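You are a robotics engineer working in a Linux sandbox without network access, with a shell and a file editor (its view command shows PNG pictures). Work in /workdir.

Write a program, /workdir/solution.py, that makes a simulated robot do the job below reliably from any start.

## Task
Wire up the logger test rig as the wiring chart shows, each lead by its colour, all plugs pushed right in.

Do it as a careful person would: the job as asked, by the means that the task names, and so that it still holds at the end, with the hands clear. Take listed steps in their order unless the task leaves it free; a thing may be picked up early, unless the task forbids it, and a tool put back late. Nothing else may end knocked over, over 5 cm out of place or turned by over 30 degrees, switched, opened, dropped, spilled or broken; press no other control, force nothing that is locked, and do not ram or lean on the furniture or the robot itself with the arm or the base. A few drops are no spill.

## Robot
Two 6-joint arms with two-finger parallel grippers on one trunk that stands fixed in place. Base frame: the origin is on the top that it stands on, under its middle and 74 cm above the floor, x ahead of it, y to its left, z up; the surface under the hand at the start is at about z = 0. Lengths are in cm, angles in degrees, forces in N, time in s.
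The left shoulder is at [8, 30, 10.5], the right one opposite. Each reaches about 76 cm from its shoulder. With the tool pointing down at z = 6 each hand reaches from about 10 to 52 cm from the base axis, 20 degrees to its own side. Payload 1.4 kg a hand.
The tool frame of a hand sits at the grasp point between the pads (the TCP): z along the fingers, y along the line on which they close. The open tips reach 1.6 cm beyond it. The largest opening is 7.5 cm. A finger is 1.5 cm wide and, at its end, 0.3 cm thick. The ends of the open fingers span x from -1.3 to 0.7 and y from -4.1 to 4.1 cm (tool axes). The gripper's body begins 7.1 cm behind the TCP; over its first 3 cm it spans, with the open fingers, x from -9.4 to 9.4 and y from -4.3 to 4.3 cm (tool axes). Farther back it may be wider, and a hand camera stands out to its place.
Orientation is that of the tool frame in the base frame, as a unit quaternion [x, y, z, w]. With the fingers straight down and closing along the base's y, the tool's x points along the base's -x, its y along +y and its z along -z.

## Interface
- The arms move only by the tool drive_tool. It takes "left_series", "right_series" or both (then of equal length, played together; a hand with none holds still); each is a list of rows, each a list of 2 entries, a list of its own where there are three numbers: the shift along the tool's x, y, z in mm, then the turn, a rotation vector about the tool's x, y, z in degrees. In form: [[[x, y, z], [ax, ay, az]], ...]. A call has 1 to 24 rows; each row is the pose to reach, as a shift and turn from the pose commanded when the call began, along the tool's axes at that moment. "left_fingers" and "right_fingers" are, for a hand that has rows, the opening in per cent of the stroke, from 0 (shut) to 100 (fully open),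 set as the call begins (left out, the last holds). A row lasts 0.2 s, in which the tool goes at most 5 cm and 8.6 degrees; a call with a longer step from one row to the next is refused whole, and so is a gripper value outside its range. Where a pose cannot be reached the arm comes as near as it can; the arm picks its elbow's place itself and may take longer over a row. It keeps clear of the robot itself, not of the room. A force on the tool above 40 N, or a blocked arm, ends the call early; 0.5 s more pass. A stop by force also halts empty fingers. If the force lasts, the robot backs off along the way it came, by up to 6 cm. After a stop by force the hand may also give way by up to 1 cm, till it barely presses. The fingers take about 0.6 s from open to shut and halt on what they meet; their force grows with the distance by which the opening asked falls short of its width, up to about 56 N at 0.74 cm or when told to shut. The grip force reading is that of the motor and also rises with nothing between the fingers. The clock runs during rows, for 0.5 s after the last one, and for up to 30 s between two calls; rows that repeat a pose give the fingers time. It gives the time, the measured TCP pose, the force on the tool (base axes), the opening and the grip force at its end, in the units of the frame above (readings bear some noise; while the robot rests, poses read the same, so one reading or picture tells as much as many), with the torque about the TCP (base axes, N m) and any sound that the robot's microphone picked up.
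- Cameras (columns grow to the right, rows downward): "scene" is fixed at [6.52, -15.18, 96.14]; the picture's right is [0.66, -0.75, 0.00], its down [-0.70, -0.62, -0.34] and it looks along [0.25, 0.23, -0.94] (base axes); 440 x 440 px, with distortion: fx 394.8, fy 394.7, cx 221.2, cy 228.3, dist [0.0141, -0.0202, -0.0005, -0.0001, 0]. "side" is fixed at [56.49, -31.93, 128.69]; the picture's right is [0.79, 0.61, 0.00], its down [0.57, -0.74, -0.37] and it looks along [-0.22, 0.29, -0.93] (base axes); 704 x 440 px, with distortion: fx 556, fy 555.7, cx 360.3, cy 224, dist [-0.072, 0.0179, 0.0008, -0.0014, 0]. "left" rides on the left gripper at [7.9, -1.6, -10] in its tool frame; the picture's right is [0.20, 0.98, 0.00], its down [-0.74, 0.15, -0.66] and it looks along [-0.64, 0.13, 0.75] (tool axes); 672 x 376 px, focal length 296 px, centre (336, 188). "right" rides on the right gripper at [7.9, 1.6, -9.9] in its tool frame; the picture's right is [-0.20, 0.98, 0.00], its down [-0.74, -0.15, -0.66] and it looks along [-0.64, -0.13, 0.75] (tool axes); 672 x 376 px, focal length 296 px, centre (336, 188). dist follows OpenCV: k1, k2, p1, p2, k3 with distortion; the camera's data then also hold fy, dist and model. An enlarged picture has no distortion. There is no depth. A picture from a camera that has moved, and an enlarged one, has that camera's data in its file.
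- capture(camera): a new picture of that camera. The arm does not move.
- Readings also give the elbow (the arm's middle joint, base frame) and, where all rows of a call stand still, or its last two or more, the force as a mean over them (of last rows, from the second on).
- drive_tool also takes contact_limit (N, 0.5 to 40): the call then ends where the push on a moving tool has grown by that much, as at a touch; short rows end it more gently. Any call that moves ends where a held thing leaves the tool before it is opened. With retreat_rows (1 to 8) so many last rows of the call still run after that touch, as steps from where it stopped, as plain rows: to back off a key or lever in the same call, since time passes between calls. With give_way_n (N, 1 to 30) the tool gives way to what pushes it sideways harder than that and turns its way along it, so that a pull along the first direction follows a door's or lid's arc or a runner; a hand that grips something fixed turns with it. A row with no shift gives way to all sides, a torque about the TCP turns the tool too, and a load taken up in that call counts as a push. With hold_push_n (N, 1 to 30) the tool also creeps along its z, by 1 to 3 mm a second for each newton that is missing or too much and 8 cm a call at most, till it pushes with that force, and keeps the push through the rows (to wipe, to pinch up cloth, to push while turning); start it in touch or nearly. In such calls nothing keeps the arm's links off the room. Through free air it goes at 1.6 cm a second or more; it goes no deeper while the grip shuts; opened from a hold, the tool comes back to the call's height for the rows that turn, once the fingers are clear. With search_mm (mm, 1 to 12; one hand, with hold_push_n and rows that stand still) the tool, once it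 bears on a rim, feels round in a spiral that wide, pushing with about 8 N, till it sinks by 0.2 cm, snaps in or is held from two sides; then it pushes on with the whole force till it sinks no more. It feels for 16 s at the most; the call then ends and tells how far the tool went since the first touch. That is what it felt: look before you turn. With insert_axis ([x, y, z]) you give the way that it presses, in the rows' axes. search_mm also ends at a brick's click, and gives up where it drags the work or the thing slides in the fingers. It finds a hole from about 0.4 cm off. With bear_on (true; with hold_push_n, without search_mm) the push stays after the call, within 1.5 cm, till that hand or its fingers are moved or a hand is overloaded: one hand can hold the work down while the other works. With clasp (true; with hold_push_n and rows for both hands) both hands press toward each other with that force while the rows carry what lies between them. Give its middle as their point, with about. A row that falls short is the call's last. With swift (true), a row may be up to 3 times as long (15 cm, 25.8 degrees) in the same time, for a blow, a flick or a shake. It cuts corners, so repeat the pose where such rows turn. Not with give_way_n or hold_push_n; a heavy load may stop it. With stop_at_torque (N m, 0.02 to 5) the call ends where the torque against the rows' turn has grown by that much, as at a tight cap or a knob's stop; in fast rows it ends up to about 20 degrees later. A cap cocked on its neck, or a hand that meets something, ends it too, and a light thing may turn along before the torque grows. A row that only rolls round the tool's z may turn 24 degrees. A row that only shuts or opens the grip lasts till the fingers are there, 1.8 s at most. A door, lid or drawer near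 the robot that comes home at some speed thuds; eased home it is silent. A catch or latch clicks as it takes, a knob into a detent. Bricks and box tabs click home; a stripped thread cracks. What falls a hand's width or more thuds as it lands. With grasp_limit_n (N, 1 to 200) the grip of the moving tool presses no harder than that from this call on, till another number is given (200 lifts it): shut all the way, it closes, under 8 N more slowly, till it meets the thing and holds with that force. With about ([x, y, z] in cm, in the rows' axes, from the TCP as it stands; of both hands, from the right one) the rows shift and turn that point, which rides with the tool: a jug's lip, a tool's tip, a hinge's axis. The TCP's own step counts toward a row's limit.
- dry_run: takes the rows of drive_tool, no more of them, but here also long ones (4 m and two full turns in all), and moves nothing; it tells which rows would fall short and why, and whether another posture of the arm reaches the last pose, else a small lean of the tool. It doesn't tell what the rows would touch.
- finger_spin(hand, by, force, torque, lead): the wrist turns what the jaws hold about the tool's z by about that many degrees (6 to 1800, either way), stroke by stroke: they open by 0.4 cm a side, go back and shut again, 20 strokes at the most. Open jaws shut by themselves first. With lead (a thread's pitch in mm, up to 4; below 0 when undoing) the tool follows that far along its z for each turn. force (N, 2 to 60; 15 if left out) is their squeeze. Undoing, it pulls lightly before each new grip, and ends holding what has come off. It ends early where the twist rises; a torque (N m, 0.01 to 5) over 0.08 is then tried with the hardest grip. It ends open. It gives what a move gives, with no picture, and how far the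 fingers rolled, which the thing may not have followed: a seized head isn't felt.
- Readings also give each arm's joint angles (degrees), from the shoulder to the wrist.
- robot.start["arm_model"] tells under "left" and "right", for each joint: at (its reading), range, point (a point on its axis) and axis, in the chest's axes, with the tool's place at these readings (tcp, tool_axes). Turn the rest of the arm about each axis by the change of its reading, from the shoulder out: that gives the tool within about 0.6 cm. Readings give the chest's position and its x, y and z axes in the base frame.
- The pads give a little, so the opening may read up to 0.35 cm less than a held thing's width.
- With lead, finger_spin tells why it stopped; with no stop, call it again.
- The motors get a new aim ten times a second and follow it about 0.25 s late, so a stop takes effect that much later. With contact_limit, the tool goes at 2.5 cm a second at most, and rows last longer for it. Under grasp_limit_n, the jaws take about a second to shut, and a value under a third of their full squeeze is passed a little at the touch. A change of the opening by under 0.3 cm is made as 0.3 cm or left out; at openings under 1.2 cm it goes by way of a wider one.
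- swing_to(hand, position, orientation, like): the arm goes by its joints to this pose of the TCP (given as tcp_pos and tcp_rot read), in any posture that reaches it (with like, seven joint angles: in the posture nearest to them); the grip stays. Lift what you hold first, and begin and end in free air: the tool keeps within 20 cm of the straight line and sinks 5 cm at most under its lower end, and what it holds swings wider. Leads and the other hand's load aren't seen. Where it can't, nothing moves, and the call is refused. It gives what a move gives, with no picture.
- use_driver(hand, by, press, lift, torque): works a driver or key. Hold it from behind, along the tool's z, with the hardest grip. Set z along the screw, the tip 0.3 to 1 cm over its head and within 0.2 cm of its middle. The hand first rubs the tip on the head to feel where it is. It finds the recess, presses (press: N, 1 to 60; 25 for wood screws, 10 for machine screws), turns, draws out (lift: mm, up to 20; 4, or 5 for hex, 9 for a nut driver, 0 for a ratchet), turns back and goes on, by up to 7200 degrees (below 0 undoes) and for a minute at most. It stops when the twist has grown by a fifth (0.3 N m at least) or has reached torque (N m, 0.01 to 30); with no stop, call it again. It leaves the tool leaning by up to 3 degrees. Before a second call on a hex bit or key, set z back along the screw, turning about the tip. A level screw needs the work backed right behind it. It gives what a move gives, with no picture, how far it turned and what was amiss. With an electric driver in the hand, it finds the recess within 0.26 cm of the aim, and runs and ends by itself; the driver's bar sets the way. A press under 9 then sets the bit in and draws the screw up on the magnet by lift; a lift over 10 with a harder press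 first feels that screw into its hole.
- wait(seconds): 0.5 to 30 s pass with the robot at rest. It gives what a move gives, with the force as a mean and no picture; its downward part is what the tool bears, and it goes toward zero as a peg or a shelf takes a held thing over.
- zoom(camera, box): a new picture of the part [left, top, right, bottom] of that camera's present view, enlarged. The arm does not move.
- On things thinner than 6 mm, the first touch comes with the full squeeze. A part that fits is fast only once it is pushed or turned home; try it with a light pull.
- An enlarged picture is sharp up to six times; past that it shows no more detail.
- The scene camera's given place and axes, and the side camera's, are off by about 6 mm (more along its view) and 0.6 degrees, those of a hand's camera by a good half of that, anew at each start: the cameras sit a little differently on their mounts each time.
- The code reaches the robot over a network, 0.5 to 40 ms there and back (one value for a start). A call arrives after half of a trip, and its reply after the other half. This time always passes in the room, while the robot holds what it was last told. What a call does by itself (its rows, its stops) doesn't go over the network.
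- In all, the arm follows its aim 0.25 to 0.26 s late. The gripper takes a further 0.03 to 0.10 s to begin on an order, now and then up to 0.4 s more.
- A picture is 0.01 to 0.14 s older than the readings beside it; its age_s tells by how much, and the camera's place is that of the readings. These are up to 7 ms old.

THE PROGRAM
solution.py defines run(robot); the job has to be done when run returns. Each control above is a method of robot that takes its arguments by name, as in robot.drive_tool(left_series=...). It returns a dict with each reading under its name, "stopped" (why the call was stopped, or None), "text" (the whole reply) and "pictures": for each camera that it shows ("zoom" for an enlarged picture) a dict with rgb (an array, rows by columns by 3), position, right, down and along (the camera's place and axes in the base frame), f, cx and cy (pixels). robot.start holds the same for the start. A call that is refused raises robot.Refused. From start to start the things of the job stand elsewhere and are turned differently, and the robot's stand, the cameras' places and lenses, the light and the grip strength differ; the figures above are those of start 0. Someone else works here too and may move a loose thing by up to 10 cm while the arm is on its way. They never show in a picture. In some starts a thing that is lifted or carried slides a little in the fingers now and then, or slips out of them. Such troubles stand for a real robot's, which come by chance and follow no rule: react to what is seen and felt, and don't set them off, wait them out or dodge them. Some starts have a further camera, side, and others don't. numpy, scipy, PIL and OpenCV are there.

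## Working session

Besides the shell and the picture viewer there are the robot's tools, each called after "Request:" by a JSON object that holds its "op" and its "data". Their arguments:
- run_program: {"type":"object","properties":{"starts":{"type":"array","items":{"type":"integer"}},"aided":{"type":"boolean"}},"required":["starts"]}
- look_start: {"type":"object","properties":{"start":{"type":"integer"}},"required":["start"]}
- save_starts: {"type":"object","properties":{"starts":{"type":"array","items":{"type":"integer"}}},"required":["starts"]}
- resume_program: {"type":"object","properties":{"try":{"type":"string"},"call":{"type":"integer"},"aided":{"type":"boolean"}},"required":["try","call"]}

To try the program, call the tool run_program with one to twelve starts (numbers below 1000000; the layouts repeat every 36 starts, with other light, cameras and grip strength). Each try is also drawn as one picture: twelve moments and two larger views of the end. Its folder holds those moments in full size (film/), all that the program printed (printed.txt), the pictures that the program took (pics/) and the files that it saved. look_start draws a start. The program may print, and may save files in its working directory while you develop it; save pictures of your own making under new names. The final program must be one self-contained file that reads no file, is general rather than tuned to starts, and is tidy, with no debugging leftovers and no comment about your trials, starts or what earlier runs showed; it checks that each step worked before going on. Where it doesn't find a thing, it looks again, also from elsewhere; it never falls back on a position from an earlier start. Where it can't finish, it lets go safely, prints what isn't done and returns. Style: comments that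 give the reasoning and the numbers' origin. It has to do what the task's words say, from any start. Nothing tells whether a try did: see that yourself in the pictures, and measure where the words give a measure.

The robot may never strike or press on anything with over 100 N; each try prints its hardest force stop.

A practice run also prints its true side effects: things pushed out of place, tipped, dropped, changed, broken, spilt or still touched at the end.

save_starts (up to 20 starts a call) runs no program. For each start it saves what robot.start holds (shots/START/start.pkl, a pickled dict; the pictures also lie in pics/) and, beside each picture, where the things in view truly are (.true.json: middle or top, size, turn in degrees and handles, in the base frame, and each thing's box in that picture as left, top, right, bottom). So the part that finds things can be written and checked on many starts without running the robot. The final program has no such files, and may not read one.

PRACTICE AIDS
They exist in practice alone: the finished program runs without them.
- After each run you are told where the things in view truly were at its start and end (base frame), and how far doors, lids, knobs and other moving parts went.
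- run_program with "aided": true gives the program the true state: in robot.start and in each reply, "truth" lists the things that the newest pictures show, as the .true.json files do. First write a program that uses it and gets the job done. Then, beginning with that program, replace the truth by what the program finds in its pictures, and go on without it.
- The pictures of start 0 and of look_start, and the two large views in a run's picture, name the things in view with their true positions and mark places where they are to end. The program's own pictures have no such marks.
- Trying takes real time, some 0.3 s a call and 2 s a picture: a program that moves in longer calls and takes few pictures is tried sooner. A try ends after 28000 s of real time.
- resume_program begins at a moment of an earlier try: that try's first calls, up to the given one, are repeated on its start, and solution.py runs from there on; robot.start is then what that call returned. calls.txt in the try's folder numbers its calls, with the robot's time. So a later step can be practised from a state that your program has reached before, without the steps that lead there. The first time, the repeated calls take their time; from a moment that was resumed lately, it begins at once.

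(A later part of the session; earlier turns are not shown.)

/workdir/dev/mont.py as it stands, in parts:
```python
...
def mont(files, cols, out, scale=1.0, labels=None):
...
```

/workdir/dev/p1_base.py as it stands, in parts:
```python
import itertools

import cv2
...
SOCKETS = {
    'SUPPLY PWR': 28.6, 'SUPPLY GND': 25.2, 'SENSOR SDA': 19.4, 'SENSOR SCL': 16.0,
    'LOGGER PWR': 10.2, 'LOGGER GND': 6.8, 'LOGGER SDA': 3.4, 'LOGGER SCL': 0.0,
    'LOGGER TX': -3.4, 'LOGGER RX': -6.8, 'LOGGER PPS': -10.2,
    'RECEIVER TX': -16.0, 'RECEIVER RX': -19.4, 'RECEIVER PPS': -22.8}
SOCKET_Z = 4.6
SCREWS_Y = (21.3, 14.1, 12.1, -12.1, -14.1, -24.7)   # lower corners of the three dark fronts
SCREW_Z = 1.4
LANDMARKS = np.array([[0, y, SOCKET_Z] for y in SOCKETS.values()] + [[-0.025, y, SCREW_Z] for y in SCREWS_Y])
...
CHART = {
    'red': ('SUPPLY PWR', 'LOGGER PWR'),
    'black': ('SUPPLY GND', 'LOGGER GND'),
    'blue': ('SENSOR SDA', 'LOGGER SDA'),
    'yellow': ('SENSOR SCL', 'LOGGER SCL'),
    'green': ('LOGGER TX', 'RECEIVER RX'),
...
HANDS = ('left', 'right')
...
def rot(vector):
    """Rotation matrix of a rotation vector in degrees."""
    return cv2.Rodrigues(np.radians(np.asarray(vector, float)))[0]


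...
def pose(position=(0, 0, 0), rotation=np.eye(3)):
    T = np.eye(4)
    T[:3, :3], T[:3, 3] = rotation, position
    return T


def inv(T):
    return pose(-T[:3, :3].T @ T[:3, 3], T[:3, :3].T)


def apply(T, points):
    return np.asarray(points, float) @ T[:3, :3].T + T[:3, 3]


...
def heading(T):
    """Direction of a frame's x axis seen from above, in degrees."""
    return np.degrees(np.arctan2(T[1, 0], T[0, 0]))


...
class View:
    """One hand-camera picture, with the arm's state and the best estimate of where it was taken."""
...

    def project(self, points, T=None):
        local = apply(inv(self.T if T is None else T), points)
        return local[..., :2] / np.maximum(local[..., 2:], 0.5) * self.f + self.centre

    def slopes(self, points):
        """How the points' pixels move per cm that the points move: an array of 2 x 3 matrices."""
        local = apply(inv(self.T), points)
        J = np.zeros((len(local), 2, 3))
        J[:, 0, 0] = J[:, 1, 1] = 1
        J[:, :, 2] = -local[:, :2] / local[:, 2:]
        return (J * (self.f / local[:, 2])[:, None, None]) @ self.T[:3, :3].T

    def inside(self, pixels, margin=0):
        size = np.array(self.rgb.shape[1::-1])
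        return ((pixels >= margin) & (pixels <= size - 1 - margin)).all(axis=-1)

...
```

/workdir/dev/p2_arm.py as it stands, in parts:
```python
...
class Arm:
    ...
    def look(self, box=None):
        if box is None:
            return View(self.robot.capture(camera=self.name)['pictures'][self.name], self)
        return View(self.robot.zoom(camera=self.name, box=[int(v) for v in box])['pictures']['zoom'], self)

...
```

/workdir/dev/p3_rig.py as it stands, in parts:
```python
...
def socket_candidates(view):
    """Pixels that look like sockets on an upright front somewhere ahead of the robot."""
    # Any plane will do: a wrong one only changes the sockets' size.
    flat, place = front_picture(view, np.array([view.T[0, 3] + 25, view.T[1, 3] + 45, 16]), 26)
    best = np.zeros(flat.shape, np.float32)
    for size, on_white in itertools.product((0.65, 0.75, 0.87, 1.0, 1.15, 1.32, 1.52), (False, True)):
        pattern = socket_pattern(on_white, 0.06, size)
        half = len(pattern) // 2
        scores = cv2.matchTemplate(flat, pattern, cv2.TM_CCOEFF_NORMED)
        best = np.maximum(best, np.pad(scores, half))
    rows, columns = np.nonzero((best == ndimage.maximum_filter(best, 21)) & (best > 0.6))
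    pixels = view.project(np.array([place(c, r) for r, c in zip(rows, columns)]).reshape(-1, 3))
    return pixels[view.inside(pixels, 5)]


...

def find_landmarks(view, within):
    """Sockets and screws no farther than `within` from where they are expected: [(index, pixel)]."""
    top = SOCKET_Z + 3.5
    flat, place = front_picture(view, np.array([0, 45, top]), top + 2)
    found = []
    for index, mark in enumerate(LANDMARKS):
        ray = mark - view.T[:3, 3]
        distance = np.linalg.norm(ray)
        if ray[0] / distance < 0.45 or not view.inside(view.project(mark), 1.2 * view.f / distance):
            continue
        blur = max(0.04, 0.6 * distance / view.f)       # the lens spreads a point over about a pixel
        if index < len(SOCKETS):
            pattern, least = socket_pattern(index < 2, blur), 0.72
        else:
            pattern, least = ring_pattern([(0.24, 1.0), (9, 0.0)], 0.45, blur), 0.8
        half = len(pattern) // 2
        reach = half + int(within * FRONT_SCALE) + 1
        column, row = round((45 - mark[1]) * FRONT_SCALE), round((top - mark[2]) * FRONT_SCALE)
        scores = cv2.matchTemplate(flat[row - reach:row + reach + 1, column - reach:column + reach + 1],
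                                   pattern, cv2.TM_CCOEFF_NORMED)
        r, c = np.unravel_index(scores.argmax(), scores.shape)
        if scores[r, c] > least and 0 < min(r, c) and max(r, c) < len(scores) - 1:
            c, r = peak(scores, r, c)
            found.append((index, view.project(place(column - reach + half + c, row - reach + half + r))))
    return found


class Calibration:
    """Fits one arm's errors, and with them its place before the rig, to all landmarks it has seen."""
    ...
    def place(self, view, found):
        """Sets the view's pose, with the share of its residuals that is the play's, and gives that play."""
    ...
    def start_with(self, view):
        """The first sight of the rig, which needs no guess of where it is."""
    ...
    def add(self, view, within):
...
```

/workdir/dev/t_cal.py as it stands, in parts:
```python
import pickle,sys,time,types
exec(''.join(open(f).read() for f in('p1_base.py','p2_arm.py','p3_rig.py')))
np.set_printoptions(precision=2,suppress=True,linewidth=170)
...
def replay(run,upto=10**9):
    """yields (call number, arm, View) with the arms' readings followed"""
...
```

View /workdir/dev/v/a.png

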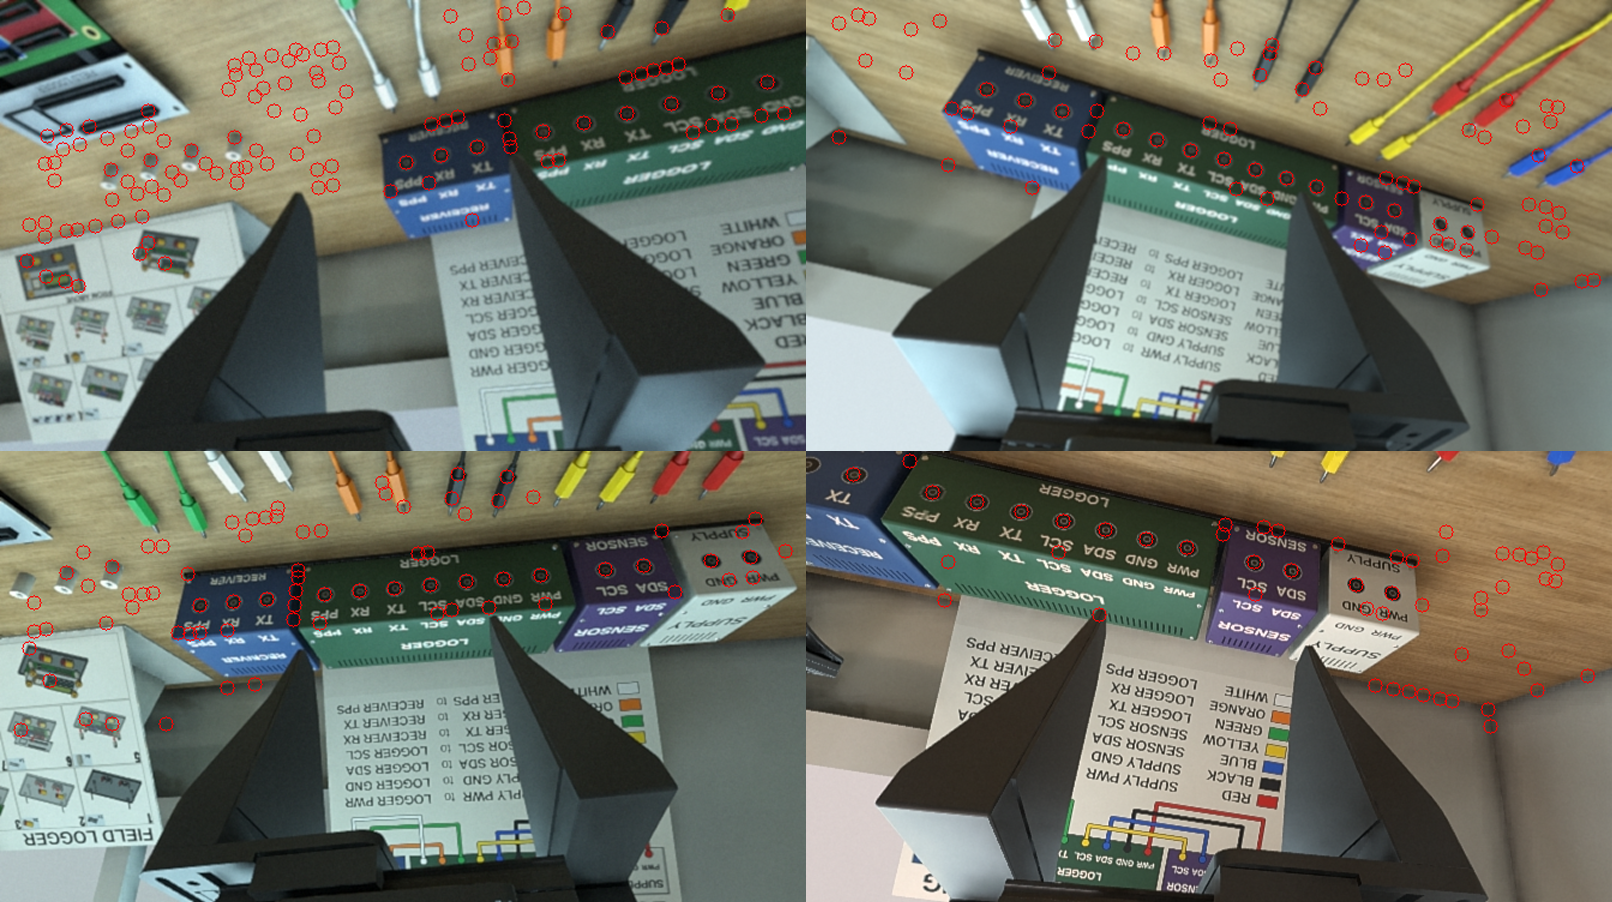

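```bash
cd /workdir/dev; python - <<'E'
s=open('p3_rig.py').read()
a=s.index("    rows, columns = np.nonzero((best =="); b=s.index("def find_landmarks")
s=s[:a]+'''    dark = cv2.erode(flat, np.ones((13, 13))) < 0.45 * np.median(view.rgb)     # not the wood's grain
    rows, columns = np.nonzero((best == ndimage.maximum_filter(best, 21)) & (best > 0.6) & dark)
    pixels = view.project(np.array([place(c, r) for r, c in zip(rows, columns)]).reshape(-1, 3))
    return pixels[view.inside(pixels, 5)]


def match_row(view):
    """Names the sockets in a picture by their uneven spacing; gives [(index, pixel)].

    Rays through sockets, cut at the sockets' height, give the row as seen from above, but for a
    distortion that comes of the camera's unknown error. So the row is grown from two neighbours,
    each further socket being expected from the last few.
    """
    pixels = socket_candidates(view)
    rays = view.rays(pixels)
    pixels, rays = pixels[rays[:, 2] < -0.1], rays[rays[:, 2] < -0.1]
    spots = (view.T[:3, 3] + rays * ((SOCKET_Z - view.T[2, 3]) / rays[:, 2:])) @ [1, 1j, 0]
    row = LANDMARKS[:len(SOCKETS), 1]
    guesses = []
    for a, b in itertools.permutations(range(len(spots)), 2):
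        span = (spots[a] - spots[b]) / 3.4j
        if not 0.7 < abs(span) < 1.4 or abs(np.angle(span, deg=True)) > 25:
            continue
        for first in np.flatnonzero(np.diff(row) > -4):
            hits = {first: a, first + 1: b}
            for index in sorted(set(range(len(row))) - set(hits), key=lambda i: abs(i - first - 0.5)):
                near, *_, far = sorted(hits, key=lambda i: abs(i - index))[:3]
                share = (row[index] - row[near]) / (row[near] - row[far])
                gaps = np.abs(spots[hits[near]] + share * (spots[hits[near]] - spots[hits[far]]) - spots)
                if gaps.min() < min(0.2 + 0.05 * abs(row[index] - row[near]), 0.7):
                    hits[index] = gaps.argmin()
            guesses.append(set(hits.items()))
    best = max(guesses, key=len, default=set())
    rival = max((len(guess) for guess in guesses if not guess & best), default=0)
    return [(index, pixels[k]) for index, k in best] if len(best) >= max(8, rival + 2) else []


'''+s[b:]
open('p3_rig.py','w').write(s)
s=open('p1_base.py').read()
s=s.replace('''    def slopes(self''','''    def rays(self, pixels):
        pixels = np.asarray(pixels, float)
        return np.concatenate([(pixels - self.centre) / self.f, np.ones_like(pixels[..., :1])], -1) @ self.T[:3, :3].T

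    def slopes(self''')
open('p1_base.py','w').write(s)
E
cat > t_m.py <<'E'
from t_cal import *
import glob,os
for run in sorted(glob.glob('../runs/011_*')):
    run=os.path.basename(run); C={}; o=[]; VV=[]
    for i,a,v in replay(run):
        if a not in C: C[a]=Calibration(a); t=time.time(); o.append((len(socket_candidates(v)),len(match_row(v)),C[a].start_with(v),round(time.time()-t,1)))
        else: C[a].add(v,1.5); o.append(len(C[a].sightings[-1][1]))
        VV.append(v)
    rms=[]
    for c in C.values():
        for v,f in c.sightings: c.place(v,f); rms.append(np.median(np.abs(v.project(LANDMARKS[[i for i,_ in f]])-[p for _,p in f])))
    print(run,o,'%.2f'%max(rms)); 
    for a in C: print('   ',a.errors)
    pickle.dump([dict(T=v.T,rgb=v.rgb,f=v.f,centre=v.centre,hand=v.arm.name,cam=v.arm.camera_on_tool,opening=v.opening) for v in VV],open(f'sv_{run[9:]}.pkl','wb'))
E
python t_m.py
```

```text
011_start13 [(24, 14, True, 0.8), 16, 8, 12, 13, 7, 6, (26, 11, True, 1.4), 18, 8, 13, 13, 7, 8] 0.07
    [-45.13  -2.24  -0.11   0.04  -0.91  -2.81   0.     0.27   0.01  -0.47  -0.22  -1.44   0.06   0.07   0.21   0.35  -0.    -0.39   0.29   0.08  -0.06]
    [-44.86  -2.35  -0.24  -0.15  -0.35  -2.79  -0.     0.02  -0.43   0.89  -0.15   1.21   0.03   0.06   0.2   -0.    -0.07   0.17   0.03  -0.02   0.04]
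011_start17 [(29, 12, True, 0.9), 16, 9, 13, 12, 9, 6, (27, 12, True, 1.4), 17, 8, 13, 13, 8, 9] 0.10
    [-39.63   2.85   0.01  -0.29  -0.98  -2.14   0.     0.96  -0.45   1.38   1.45   2.02   0.06   0.09   0.23   0.11   0.23  -0.37  -0.31   0.02  -0.14]
    [-39.71   2.8   -0.21   0.09  -1.17  -1.54  -0.     0.66   0.13   0.22  -0.75  -1.27   0.04   0.07   0.22  -0.     0.23  -0.15   0.14  -0.01  -0.05]
011_start20 [(37, 12, True, 1.0), 15, 10, 15, 8, 11, 10, (23, 12, True, 1.2), 16, 9, 15, 15, 8, 8] 0.16
    [-46.95  -7.84   0.27   0.28  -0.83   0.3   -0.     0.33   0.01  -4.19  -2.81   4.45   0.05   0.07   0.21   0.18   0.04  -0.05   0.28   0.34   0.01]
    [-46.79  -8.22  -0.15  -0.07  -0.83  -0.46   0.     0.32  -0.05  -2.2    0.06  -2.16   0.03   0.07   0.23   0.26  -0.1   -0.44   0.52   0.31   0.03]
011_start26 [(23, 11, True, 1.2), 16, 8, 12, 13, 8, 6, (16, 13, True, 1.2), 15, 7, 11, 12, 7, 9] 0.17
    [-40.52   6.61  -0.18   0.12  -0.86   0.84  -0.     0.21   0.3   -0.55  -0.23   4.03   0.03   0.07   0.23   0.2    0.21   0.03   0.22  -0.05  -0.33]
    [-38.46   6.36  -0.68  -0.1   -0.77   0.64   0.     0.22  -0.24   4.64  -1.5   -3.68   0.03   0.07   0.19  -0.28   0.06  -0.21   0.01   0.21   0.19]
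011_start29 [(40, 12, True, 0.9), 18, 9, 13, 12, 8, 8, (41, 14, True, 1.0), 16, 10, 14, 11, 12, 11] 0.08
    [-45.45   4.13   0.11   0.    -0.98   1.02  -0.     0.71  -0.24  -0.86   1.61   0.76   0.03   0.07   0.2   -0.12  -0.05  -0.02   0.23  -0.08  -0.03]
    [-45.04   4.49  -0.19   0.01  -0.52   2.3    0.     0.    -0.23   0.71   1.75  -3.43   0.04   0.07   0.22   0.16  -0.08  -0.61   0.29   0.28   0.01]
011_start33 [(20, 13, True, 0.9), 18, 9, 14, 13, 10, 7, (34, 12, True, 1.0), 17, 8, 13, 12, 7, 9] 0.15
    [-41.79   6.25   0.35  -0.11  -0.83  -1.94  -0.     0.6   -0.44  -5.31  -0.66  -3.73   0.09   0.08   0.24  -0.21  -0.    -0.61   0.29   0.04   0.32]
    [-38.78   6.56  -0.33  -0.08   0.13  -2.3   -0.    -0.55  -0.24   2.37  -1.1   -3.85   0.04   0.07   0.22  -0.1    0.17   0.09   0.13  -0.05  -0.14]
011_start34 [(22, 12, True, 1.0), 17, 9, 12, 13, 8, 6, (36, 13, True, 1.3), 18, 9, 12, 13, 7, 8] 0.09
    [-42.9    7.18   0.07   0.01  -0.83  -0.68   0.     0.32  -0.26  -4.36   0.26  -0.54   0.04   0.07   0.21   0.2   -0.09   0.35  -0.11  -0.11  -0.18]
    [-39.91   6.73   0.04  -0.05  -0.53  -0.55  -0.     0.33   0.61   0.88  -1.32  -0.31   0.04   0.07   0.19   0.23   0.12   0.02  -0.25   0.06  -0.09]
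011_start4 [(30, 13, True, 1.2), 16, 8, 11, 11, 5, 7, (35, 12, True, 1.4), 17, 7, 13, 12, 7, 9] 0.37
    [-40.72  -1.32  -0.23  -0.16  -0.71  -0.26   0.     0.04  -0.14   1.73   0.38   1.53   0.05   0.07   0.27  -0.25   0.42   0.87   0.03  -0.21  -0.13]
    [-41.78  -1.53   0.06  -0.05  -0.51   0.14  -0.     0.33  -0.04  -0.74   0.57   1.02   0.03   0.07   0.2   -0.09   0.54  -0.04  -0.11   0.21   0.29]
011_start7 [(36, 14, True, 0.8), 17, 8, 12, 12, 7, 6, (35, 0, False, 0.7), 5, 4, 6, 7, 7, 7] 1.78
    [-46.04 -11.67  -0.28   0.27  -0.98  -0.25   0.     0.36  -0.26  -0.62  -1.45  -3.54   0.05   0.07   0.26   0.09   0.27  -0.15   0.2    0.2    0.26]
    [-43.28  -1.46   0.44   1.18  -0.63   0.85  -0.    -0.81   1.22   3.87  -3.52   2.53   0.03   0.08   0.28   0.29  -0.07   0.36  -0.27   0.42   0.31]
```

```bash
cd /workdir/dev
python - <<'E'
import pickle,cv2
from mont import mont
ims=[]
for s in (33,34,20,26):
    V=pickle.load(open(f'sv_{s}.pkl','rb'))
    ims+=[V[k]['rgb'][:250,:,::-1].copy() for k in (4,5,11)]
mont(ims,3,'v/a.png',0.9)
E
```

```text
(no output)
```

View /workdir/dev/v/a.png

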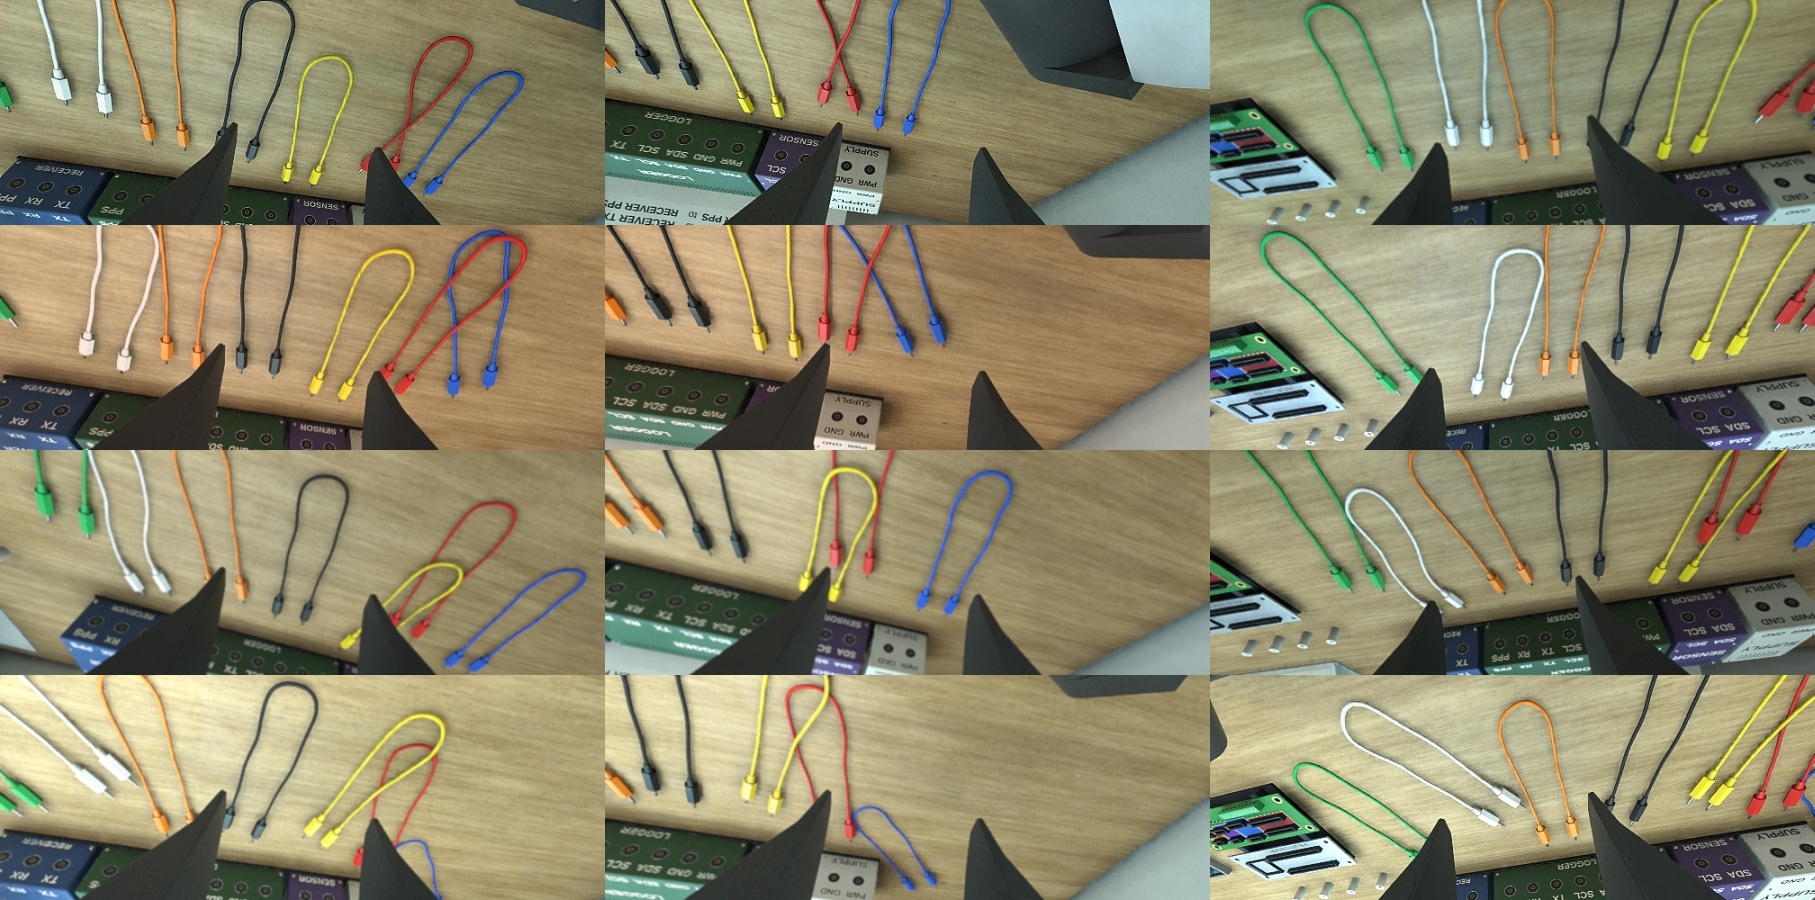

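```bash
cd /workdir/dev; cat > t_col.py <<'E'
from t_cal import *
def mk(d):
    v=View.__new__(View); v.__dict__.update(d); return v
def views(s): return [mk(d) for d in pickle.load(open(f'sv_{s}.pkl','rb'))]
if __name__=='__main__':
  S=400; A=np.full((S*2,S*2,3),255,np.uint8); B=A.copy(); woods=[]
  for s in (4,13,17,20,26,29,33,34):
    for v in views(s):
        u=np.stack(np.meshgrid(np.arange(672),np.arange(376)),-1); r=v.rays(u); P=v.T[:3,3]+r*((0.3-v.T[2,3])/np.minimum(r[...,2:],-1e-3))
        m=(P[...,0]>-25)&(P[...,0]<-2)&(P[...,1]>-26)&(P[...,1]<36)&(u[...,1]<130)
        if m.sum()<8000: continue
        im=cv2.GaussianBlur(v.rgb.astype(np.float32),(0,0),.7); w=np.median(im[m],0); woods.append((s,v.hand,w))
        flat=cv2.morphologyEx(im,cv2.MORPH_GRADIENT,np.ones((3,3))).max(2)<22
        c=im[m&flat]; n=c/w; l=np.log(n+.03); x=l[:,0]-l[:,1]; y=l[:,2]-l[:,1]; z=l.mean(1); col=np.clip(n*[150,135,100],0,255)[:,::-1]
        i=np.clip((x*200+S-60).astype(int),0,799); j=np.clip((S-y*200).astype(int),0,799); A[j,i]=col
        k=np.abs(x)<.35; B[np.clip((S-z[k]*200).astype(int),0,799),np.clip((y[k]*200+S).astype(int),0,799)]=col[k]
  for im,x0 in((A,S-60),(B,S)):
    for g in range(-4,5): cv2.line(im,(x0+g*100,0),(x0+g*100,799),(0,0,0) if g==0 else (200,200,200)); cv2.line(im,(0,S+g*100),(799,S+g*100),(0,0,0) if g==0 else (200,200,200))
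  mont([A,B],2,'v/a.png')
  for s,h,w in woods[:24]: print(s,h[0],w.round(),np.log(w[[0,2]]/w[1]),end=' | ')
E
python t_col.py
```

```text
4 l [135. 133. 100.] [ 0.02 -0.28] | 4 l [143. 142. 108.] [ 0.01 -0.27] | 4 l [118. 115.  90.] [ 0.02 -0.24] | 4 l [134. 130. 101.] [ 0.03 -0.26] | 4 l [159. 157. 125.] [ 0.01 -0.22] | 4 l [152. 151. 126.] [ 0.01 -0.18] | 4 l [149. 149. 119.] [ 0.01 -0.22] | 4 r [141. 136. 105.] [ 0.04 -0.25] | 4 r [141. 132.  96.] [ 0.06 -0.31] | 4 r [151. 147. 113.] [ 0.03 -0.26] | 4 r [148. 140. 105.] [ 0.06 -0.29] | 4 r [136. 127.  96.] [ 0.06 -0.28] | 4 r [149. 141. 107.] [ 0.05 -0.28] | 4 r [140. 133. 101.] [ 0.05 -0.28] | 13 l [159. 158. 122.] [ 0.01 -0.26] | 13 l [156. 154. 119.] [ 0.01 -0.26] | 13 l [133. 125.  93.] [ 0.06 -0.3 ] | 13 l [160. 158. 122.] [ 0.01 -0.25] | 13 l [172. 175. 144.] [-0.02 -0.2 ] | 13 l [175. 177. 147.] [-0.01 -0.19] | 13 l [161. 160. 129.] [ 0.01 -0.21] | 13 r [143. 143. 113.] [ 0.01 -0.23] | 13 r [143. 139. 105.] [ 0.03 -0.28] | 13 r [133. 136. 105.] [-0.02 -0.25] | 
```

View /workdir/dev/v/a.png

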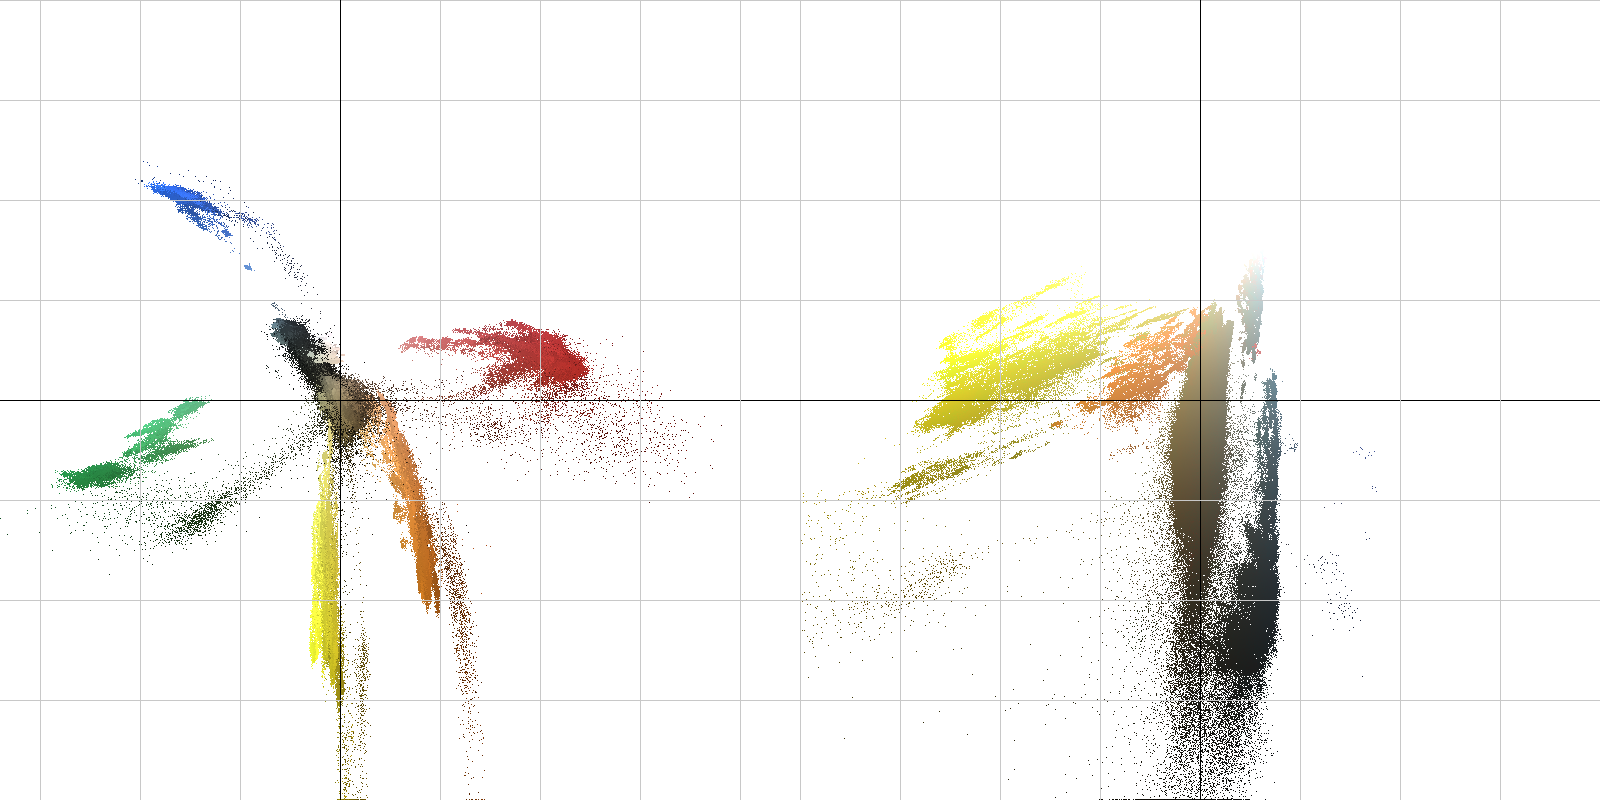

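```bash
cd /workdir/dev; cat > p4_see.py <<'E'


# ---------------------------------------------------------------------------------------------
# Seeing leads and plugs
# ---------------------------------------------------------------------------------------------

# A plug's frame: x along the pin, origin in the front face of its six-sided body, which lies on a
# flat at roll 0. Behind the body a cone narrows to the cable.
BODY_LENGTH, BODY_CORNER, BODY_FLAT = 2.55, 0.693, 0.6
CONE_LENGTH, CONE_WIDE, CONE_NARROW = 0.89, 0.40, 0.28
PIN_LENGTH, PIN_RADIUS, CABLE_RADIUS = 1.35, 0.17, 0.2

# A finger as (x, thickness, z) in the tool's frame, from its tip to its root; its pad is flat.
FINGER = np.array([[0.75, 0.3, 1.57], [-0.45, 0.3, 1.57], [0.75, 0.65, 0], [-1.9, 0.65, 0],
                   [0.75, 3.6, -5], [-6.4, 3.6, -5], [0.75, 3.6, -8], [-9, 3.6, -8]])

# Each paint as a stretch in the plane of log(red / green) and log(blue / green), from its glossy to
# its matt look. The bench's wood is the origin, which takes out the camera's colour cast.
PAINTS = {'wood': ((0.0, 0.05), (0.05, -0.15)), 'grey': ((-0.06, 0.24), (-0.28, 0.38)),
          'red': ((0.35, 0.27), (1.4, 0.0)), 'orange': ((0.24, -0.1), (0.62, -1.4)),
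          'yellow': ((-0.06, -0.45), (0.0, -2.0)), 'green': ((-0.6, -0.05), (-1.4, -0.5)),
          'blue': ((-0.5, 0.68), (-1.0, 1.2))}


def bench_points(view, height, step=1):
    """Where the rays through the picture's pixels meet a level plane."""
    rows, columns = view.rgb.shape[:2]
    rays = view.rays(np.stack(np.meshgrid(np.arange(0, columns, step), np.arange(0, rows, step)), axis=-1))
    return view.T[:3, 3] + rays * ((height - view.T[2, 3]) / np.minimum(rays[..., 2:], -1e-3))


def outline(view, shapes, margin=0):
    """Mask of convex shapes, each given by points in the rig's frame, grown by `margin` pixels."""
    mask = np.zeros(view.rgb.shape[:2], np.uint8)
    for points in shapes:
        hull = cv2.convexHull(np.clip(view.project(points), -1e5, 1e5).astype(np.float32))
        cv2.fillConvexPoly(mask, np.round(hull * 16).astype(np.int32), 1, shift=4)
    return cv2.dilate(mask, np.ones((2 * margin + 1,) * 2)) > 0


def finger_shapes(tool, opening):
    """Both fingers as convex pieces."""
    pieces = [np.vstack([FINGER[k:k + 4], FINGER[k:k + 4] * [1, 0, 1]]) + [0, opening / 2, 0] for k in (0, 2, 4)]
    return [apply(tool, piece * [1, side, 1]) for piece in pieces for side in (1, -1)]


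def blind(view):
    """The part of a picture in which the hand or the rig hides the bench."""
    near = view.T[0, 3] > -1        # from beside the rig its corners may lie behind the camera
    box = np.array(list(itertools.product((-0.5, 10), (-25.8, 31.6), (0, RIG_TOP))))
    shapes = finger_shapes(view.T @ inv(view.arm.camera_on_tool), view.opening) + ([] if near else [box])
    return outline(view, shapes, int(view.f / 130))


def wood_colour(view):
    """Mean look of the bench before the rig, or None if the picture shows too little of it."""
    points = bench_points(view, 0, 4)
    bare = (np.abs(points[..., :2] - [-13, 5]) < [13, 33]).all(axis=-1) & ~blind(view)[::4, ::4]
    return np.median(view.rgb[::4, ::4][bare], axis=0) if bare.mean() > 0.1 else None


def paint_shares(rgb, wood):
    """For each lead's colour, and for the wood, how surely each pixel shows it (0 to 1)."""
    logs = np.log(cv2.GaussianBlur(rgb.astype(np.float32), (0, 0), 0.7) / np.float32(wood) + 0.03)
    chroma = (logs[..., 0] - logs[..., 1]) + 1j * (logs[..., 2] - logs[..., 1])
    weights = {}
    for name, (glossy, matt) in PAINTS.items():
        glossy, run = complex(*glossy), complex(*matt) - complex(*glossy)
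        distance = np.abs(chroma - glossy - run * np.clip(((chroma - glossy) / run).real, 0, 1))
        weights[name] = np.exp(-distance / 0.04)
    # Below a third of the wood's brightness, a weak tint is grain or stray light on something black.
    light = logs.mean(axis=-1)
    weights['grey'] += np.exp(-np.maximum(light + 1.25, 0) / 0.06 - np.maximum(np.abs(chroma) - 0.35, 0) / 0.04)
    total = sum(weights.values()) + 1e-30
    shares = {name: weight / total for name, weight in weights.items()}
    grey = shares.pop('grey')
    # White in the shade and black in a gleam are both about as bright as the wood.
    shares['white'] = grey * np.clip((light + 0.65) / 0.3, 0, 1)
    shares['black'] = grey * np.clip((0.35 - light) / 0.3, 0, 1)
    return shares


def plug_shapes(T, cable=1.0):
    """A plug's body, its cone and the start of its cable, as convex pieces."""
    angles = np.radians(np.arange(6) * 60)
    ring = np.c_[np.zeros(6), np.cos(angles), np.sin(angles)]
    end = BODY_LENGTH + CONE_LENGTH
    pieces = [((0, BODY_CORNER), (BODY_LENGTH, BODY_CORNER)), ((BODY_LENGTH, CONE_WIDE), (end, CONE_NARROW)),
              ((end, CABLE_RADIUS), (end + cable, CABLE_RADIUS))]
    return [apply(T, np.vstack([ring * radius - [back, 0, 0] for back, radius in piece])) for piece in pieces]


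def lying(x, y, yaw):
    """Pose of a plug that lies flat on the bench."""
    return pose([x, y, BODY_FLAT], rot([0, 0, yaw]))


def match_outline(view, share, guesses, reach):
    """Slides the outline of each guessed plug over the picture, `reach` cm at most.

    The score is the share of the colour inside the outline less that in a band round it.
    Gives the best score, its guess, and the shift in pixels.
    """
    middle = apply(guesses[0], [-BODY_LENGTH / 2, 0, 0])
    scale = view.f / apply(inv(view.T), middle)[2] / 14        # pixels to a cell; a cell is 1/14 cm
    half, slide = 58, int(reach * 14)
    centre = view.project(middle)
    warp = np.c_[scale * np.eye(2), centre - scale * (half + slide)]
    smooth = cv2.GaussianBlur(share, (0, 0), scale / 2) if scale > 1.5 else share
    patch = cv2.warpAffine(smooth, warp, (2 * (half + slide) + 1,) * 2, flags=cv2.INTER_LINEAR | cv2.WARP_INVERSE_MAP)
    best = (-1, None, None)
    for guess in guesses:
        body, tail = np.zeros((2, 2 * half + 1, 2 * half + 1), np.uint8)
        for mask, points in zip((body, tail, tail), plug_shapes(guess)):
            hull = cv2.convexHull(((view.project(points) - centre) / scale + half).astype(np.float32))
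            cv2.fillConvexPoly(mask, np.round(hull * 16).astype(np.int32), 1, shift=4)
        inside = body | tail
        band = cv2.dilate(body, np.ones((11, 11))) & ~cv2.dilate(inside, np.ones((3, 3))) & 1
        tail &= ~body
        pattern = 0.8 * body / max(body.sum(), 1) + 0.2 * tail / max(tail.sum(), 1) - band / max(band.sum(), 1)
        _, score, _, at = cv2.minMaxLoc(cv2.matchTemplate(patch, pattern.astype(np.float32), cv2.TM_CCORR))
        if score > best[0]:
            best = (score, guess, (np.array(at) - slide) * scale)
    return best


def spot_plugs(view, colour, least=0.5):
    """Plugs of one colour that lie on the bench: [(score, pose)], the best first."""
    share = np.where(view.blind, 0, view.shares[colour]).astype(np.float32)
    points = bench_points(view, BODY_FLAT)
    per_cm = view.f / apply(inv(view.T), points)[..., 2]
    # A plug is three times as thick as a cable; far or grazing views are left to other pictures.
    thickness = cv2.distanceTransform((share > 0.5).astype(np.uint8), cv2.DIST_L2, 5) / per_cm
    distance = np.linalg.norm(points - view.T[:3, 3], axis=-1)
    thickness[(distance > 50) | (distance > 3 * view.T[2, 3]) | (thickness > 1.3)] = 0
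    found = []
    for _ in range(6):
        row, column = np.unravel_index(thickness.argmax(), thickness.shape)
        if thickness[row, column] < 0.33:
            break
        seed = points[row, column]
        thickness[np.linalg.norm(points - seed, axis=-1) < 1.2] = 0
        yaws = np.arange(-180, 180, 12)
        for reach in (1.2, 0.4):
            guesses = [lying(*seed[:2], yaw) @ pose([BODY_LENGTH / 2, 0, 0]) for yaw in yaws]
            score, guess, shift = match_outline(view, share, guesses, reach)
            ray = view.rays(view.project(seed) + shift)
            seed, yaws = view.T[:3, 3] + ray * (BODY_FLAT - view.T[2, 3]) / ray[2], heading(guess) + np.arange(-9, 10, 3)
        plug = lying(*seed[:2], heading(guess)) @ pose([BODY_LENGTH / 2, 0, 0])
        thickness[np.linalg.norm(points - seed, axis=-1) < 1.2] = 0
        if score > least:
            found.append((score, plug))
    found.sort(key=lambda item: -item[0])
    return [(score, plug) for k, (score, plug) in enumerate(found)
            if all(np.linalg.norm(middle_of(plug) - middle_of(other)) > 1.1 for _, other in found[:k])]


def middle_of(plug):
    return apply(plug, [-BODY_LENGTH / 2, 0, 0])
E
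python - <<'E'
s=open('p1_base.py').read()
s=s.replace("SOCKET_Z = 4.6\n","SOCKET_Z = 4.6\nRIG_TOP = 8.3\n").replace("import itertools\n","import functools\nimport itertools\n")
s=s.replace('''    def project(self''','''    @functools.cached_property
    def shares(self):
        return paint_shares(self.rgb, self.arm.wood)

    @functools.cached_property
    def blind(self):
        return blind(self)

    def project(self''')
open('p1_base.py','w').write(s)
s=open('t_cal.py').read().replace("'p3_rig.py')","'p3_rig.py','p4_see.py')"); open('t_cal.py','w').write(s)
s=open('t_col.py').read()
s=s.replace("""def views(s): return [mk(d) for d in pickle.load(open(f'sv_{s}.pkl','rb'))]""","""def views(s):
    V=[mk(d) for d in pickle.load(open(f'sv_{s}.pkl','rb'))]
    for h in HANDS:
        own=[v for v in V if v.hand==h]; a=types.SimpleNamespace(camera_on_tool=own[-1].cam,name=h)
        for v in own: v.arm=a
        a.wood=np.median([w for w in map(wood_colour,own) if w is not None],axis=0)
    return V
BGR=dict(red=(0,0,255),black=(0,0,0),blue=(255,0,0),yellow=(0,255,255),green=(0,200,0),orange=(0,128,255),white=(255,255,255),wood=(110,130,140))
def paint(v):
    im=sum(v.shares[c][...,None]*np.array(b) for c,b in BGR.items()); im[v.blind]=im[v.blind]*.5+(100,0,100); return np.clip(im,0,255).astype(np.uint8)
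def draw(im,v,T,col=(255,0,255),S=1):
    for P in plug_shapes(T)+[apply(T,[[0,0,0],[PIN_LENGTH,0,0],[1,0.01,0]])]: cv2.polylines(im,[(cv2.convexHull(((v.project(P)+.5)*S-.5).astype(np.float32))*16).astype(np.int32)],True,col,1,cv2.LINE_AA,4)""")
open('t_col.py','w').write(s)
E
cat > t_sp.py <<'E'
from t_col import *
ims=[]
for s,ks in ((34,(4,13)),(20,(5,11)),(29,(3,8))):
    V=views(s)
    for k in ks:
        v=V[k]; im=v.rgb[...,::-1].copy(); t=time.time()
        for c in CHART:
            for sc,T in spot_plugs(v,c,0.4):
                draw(im,v,T); cv2.putText(im,'%s%d'%(c[:3],sc*100),tuple(int(x) for x in v.project(T[:3,3])+[-15,22]),0,.35,(255,255,0))
        print(time.time()-t); ims+=[im[:260],paint(v)[:260]]
mont(ims,2,'v/a.png',1.1)
E
python t_sp.py
```

```text
2.4512901306152344
2.1483023166656494
2.836533546447754
3.241753339767456
2.494798421859741
2.062887191772461
```

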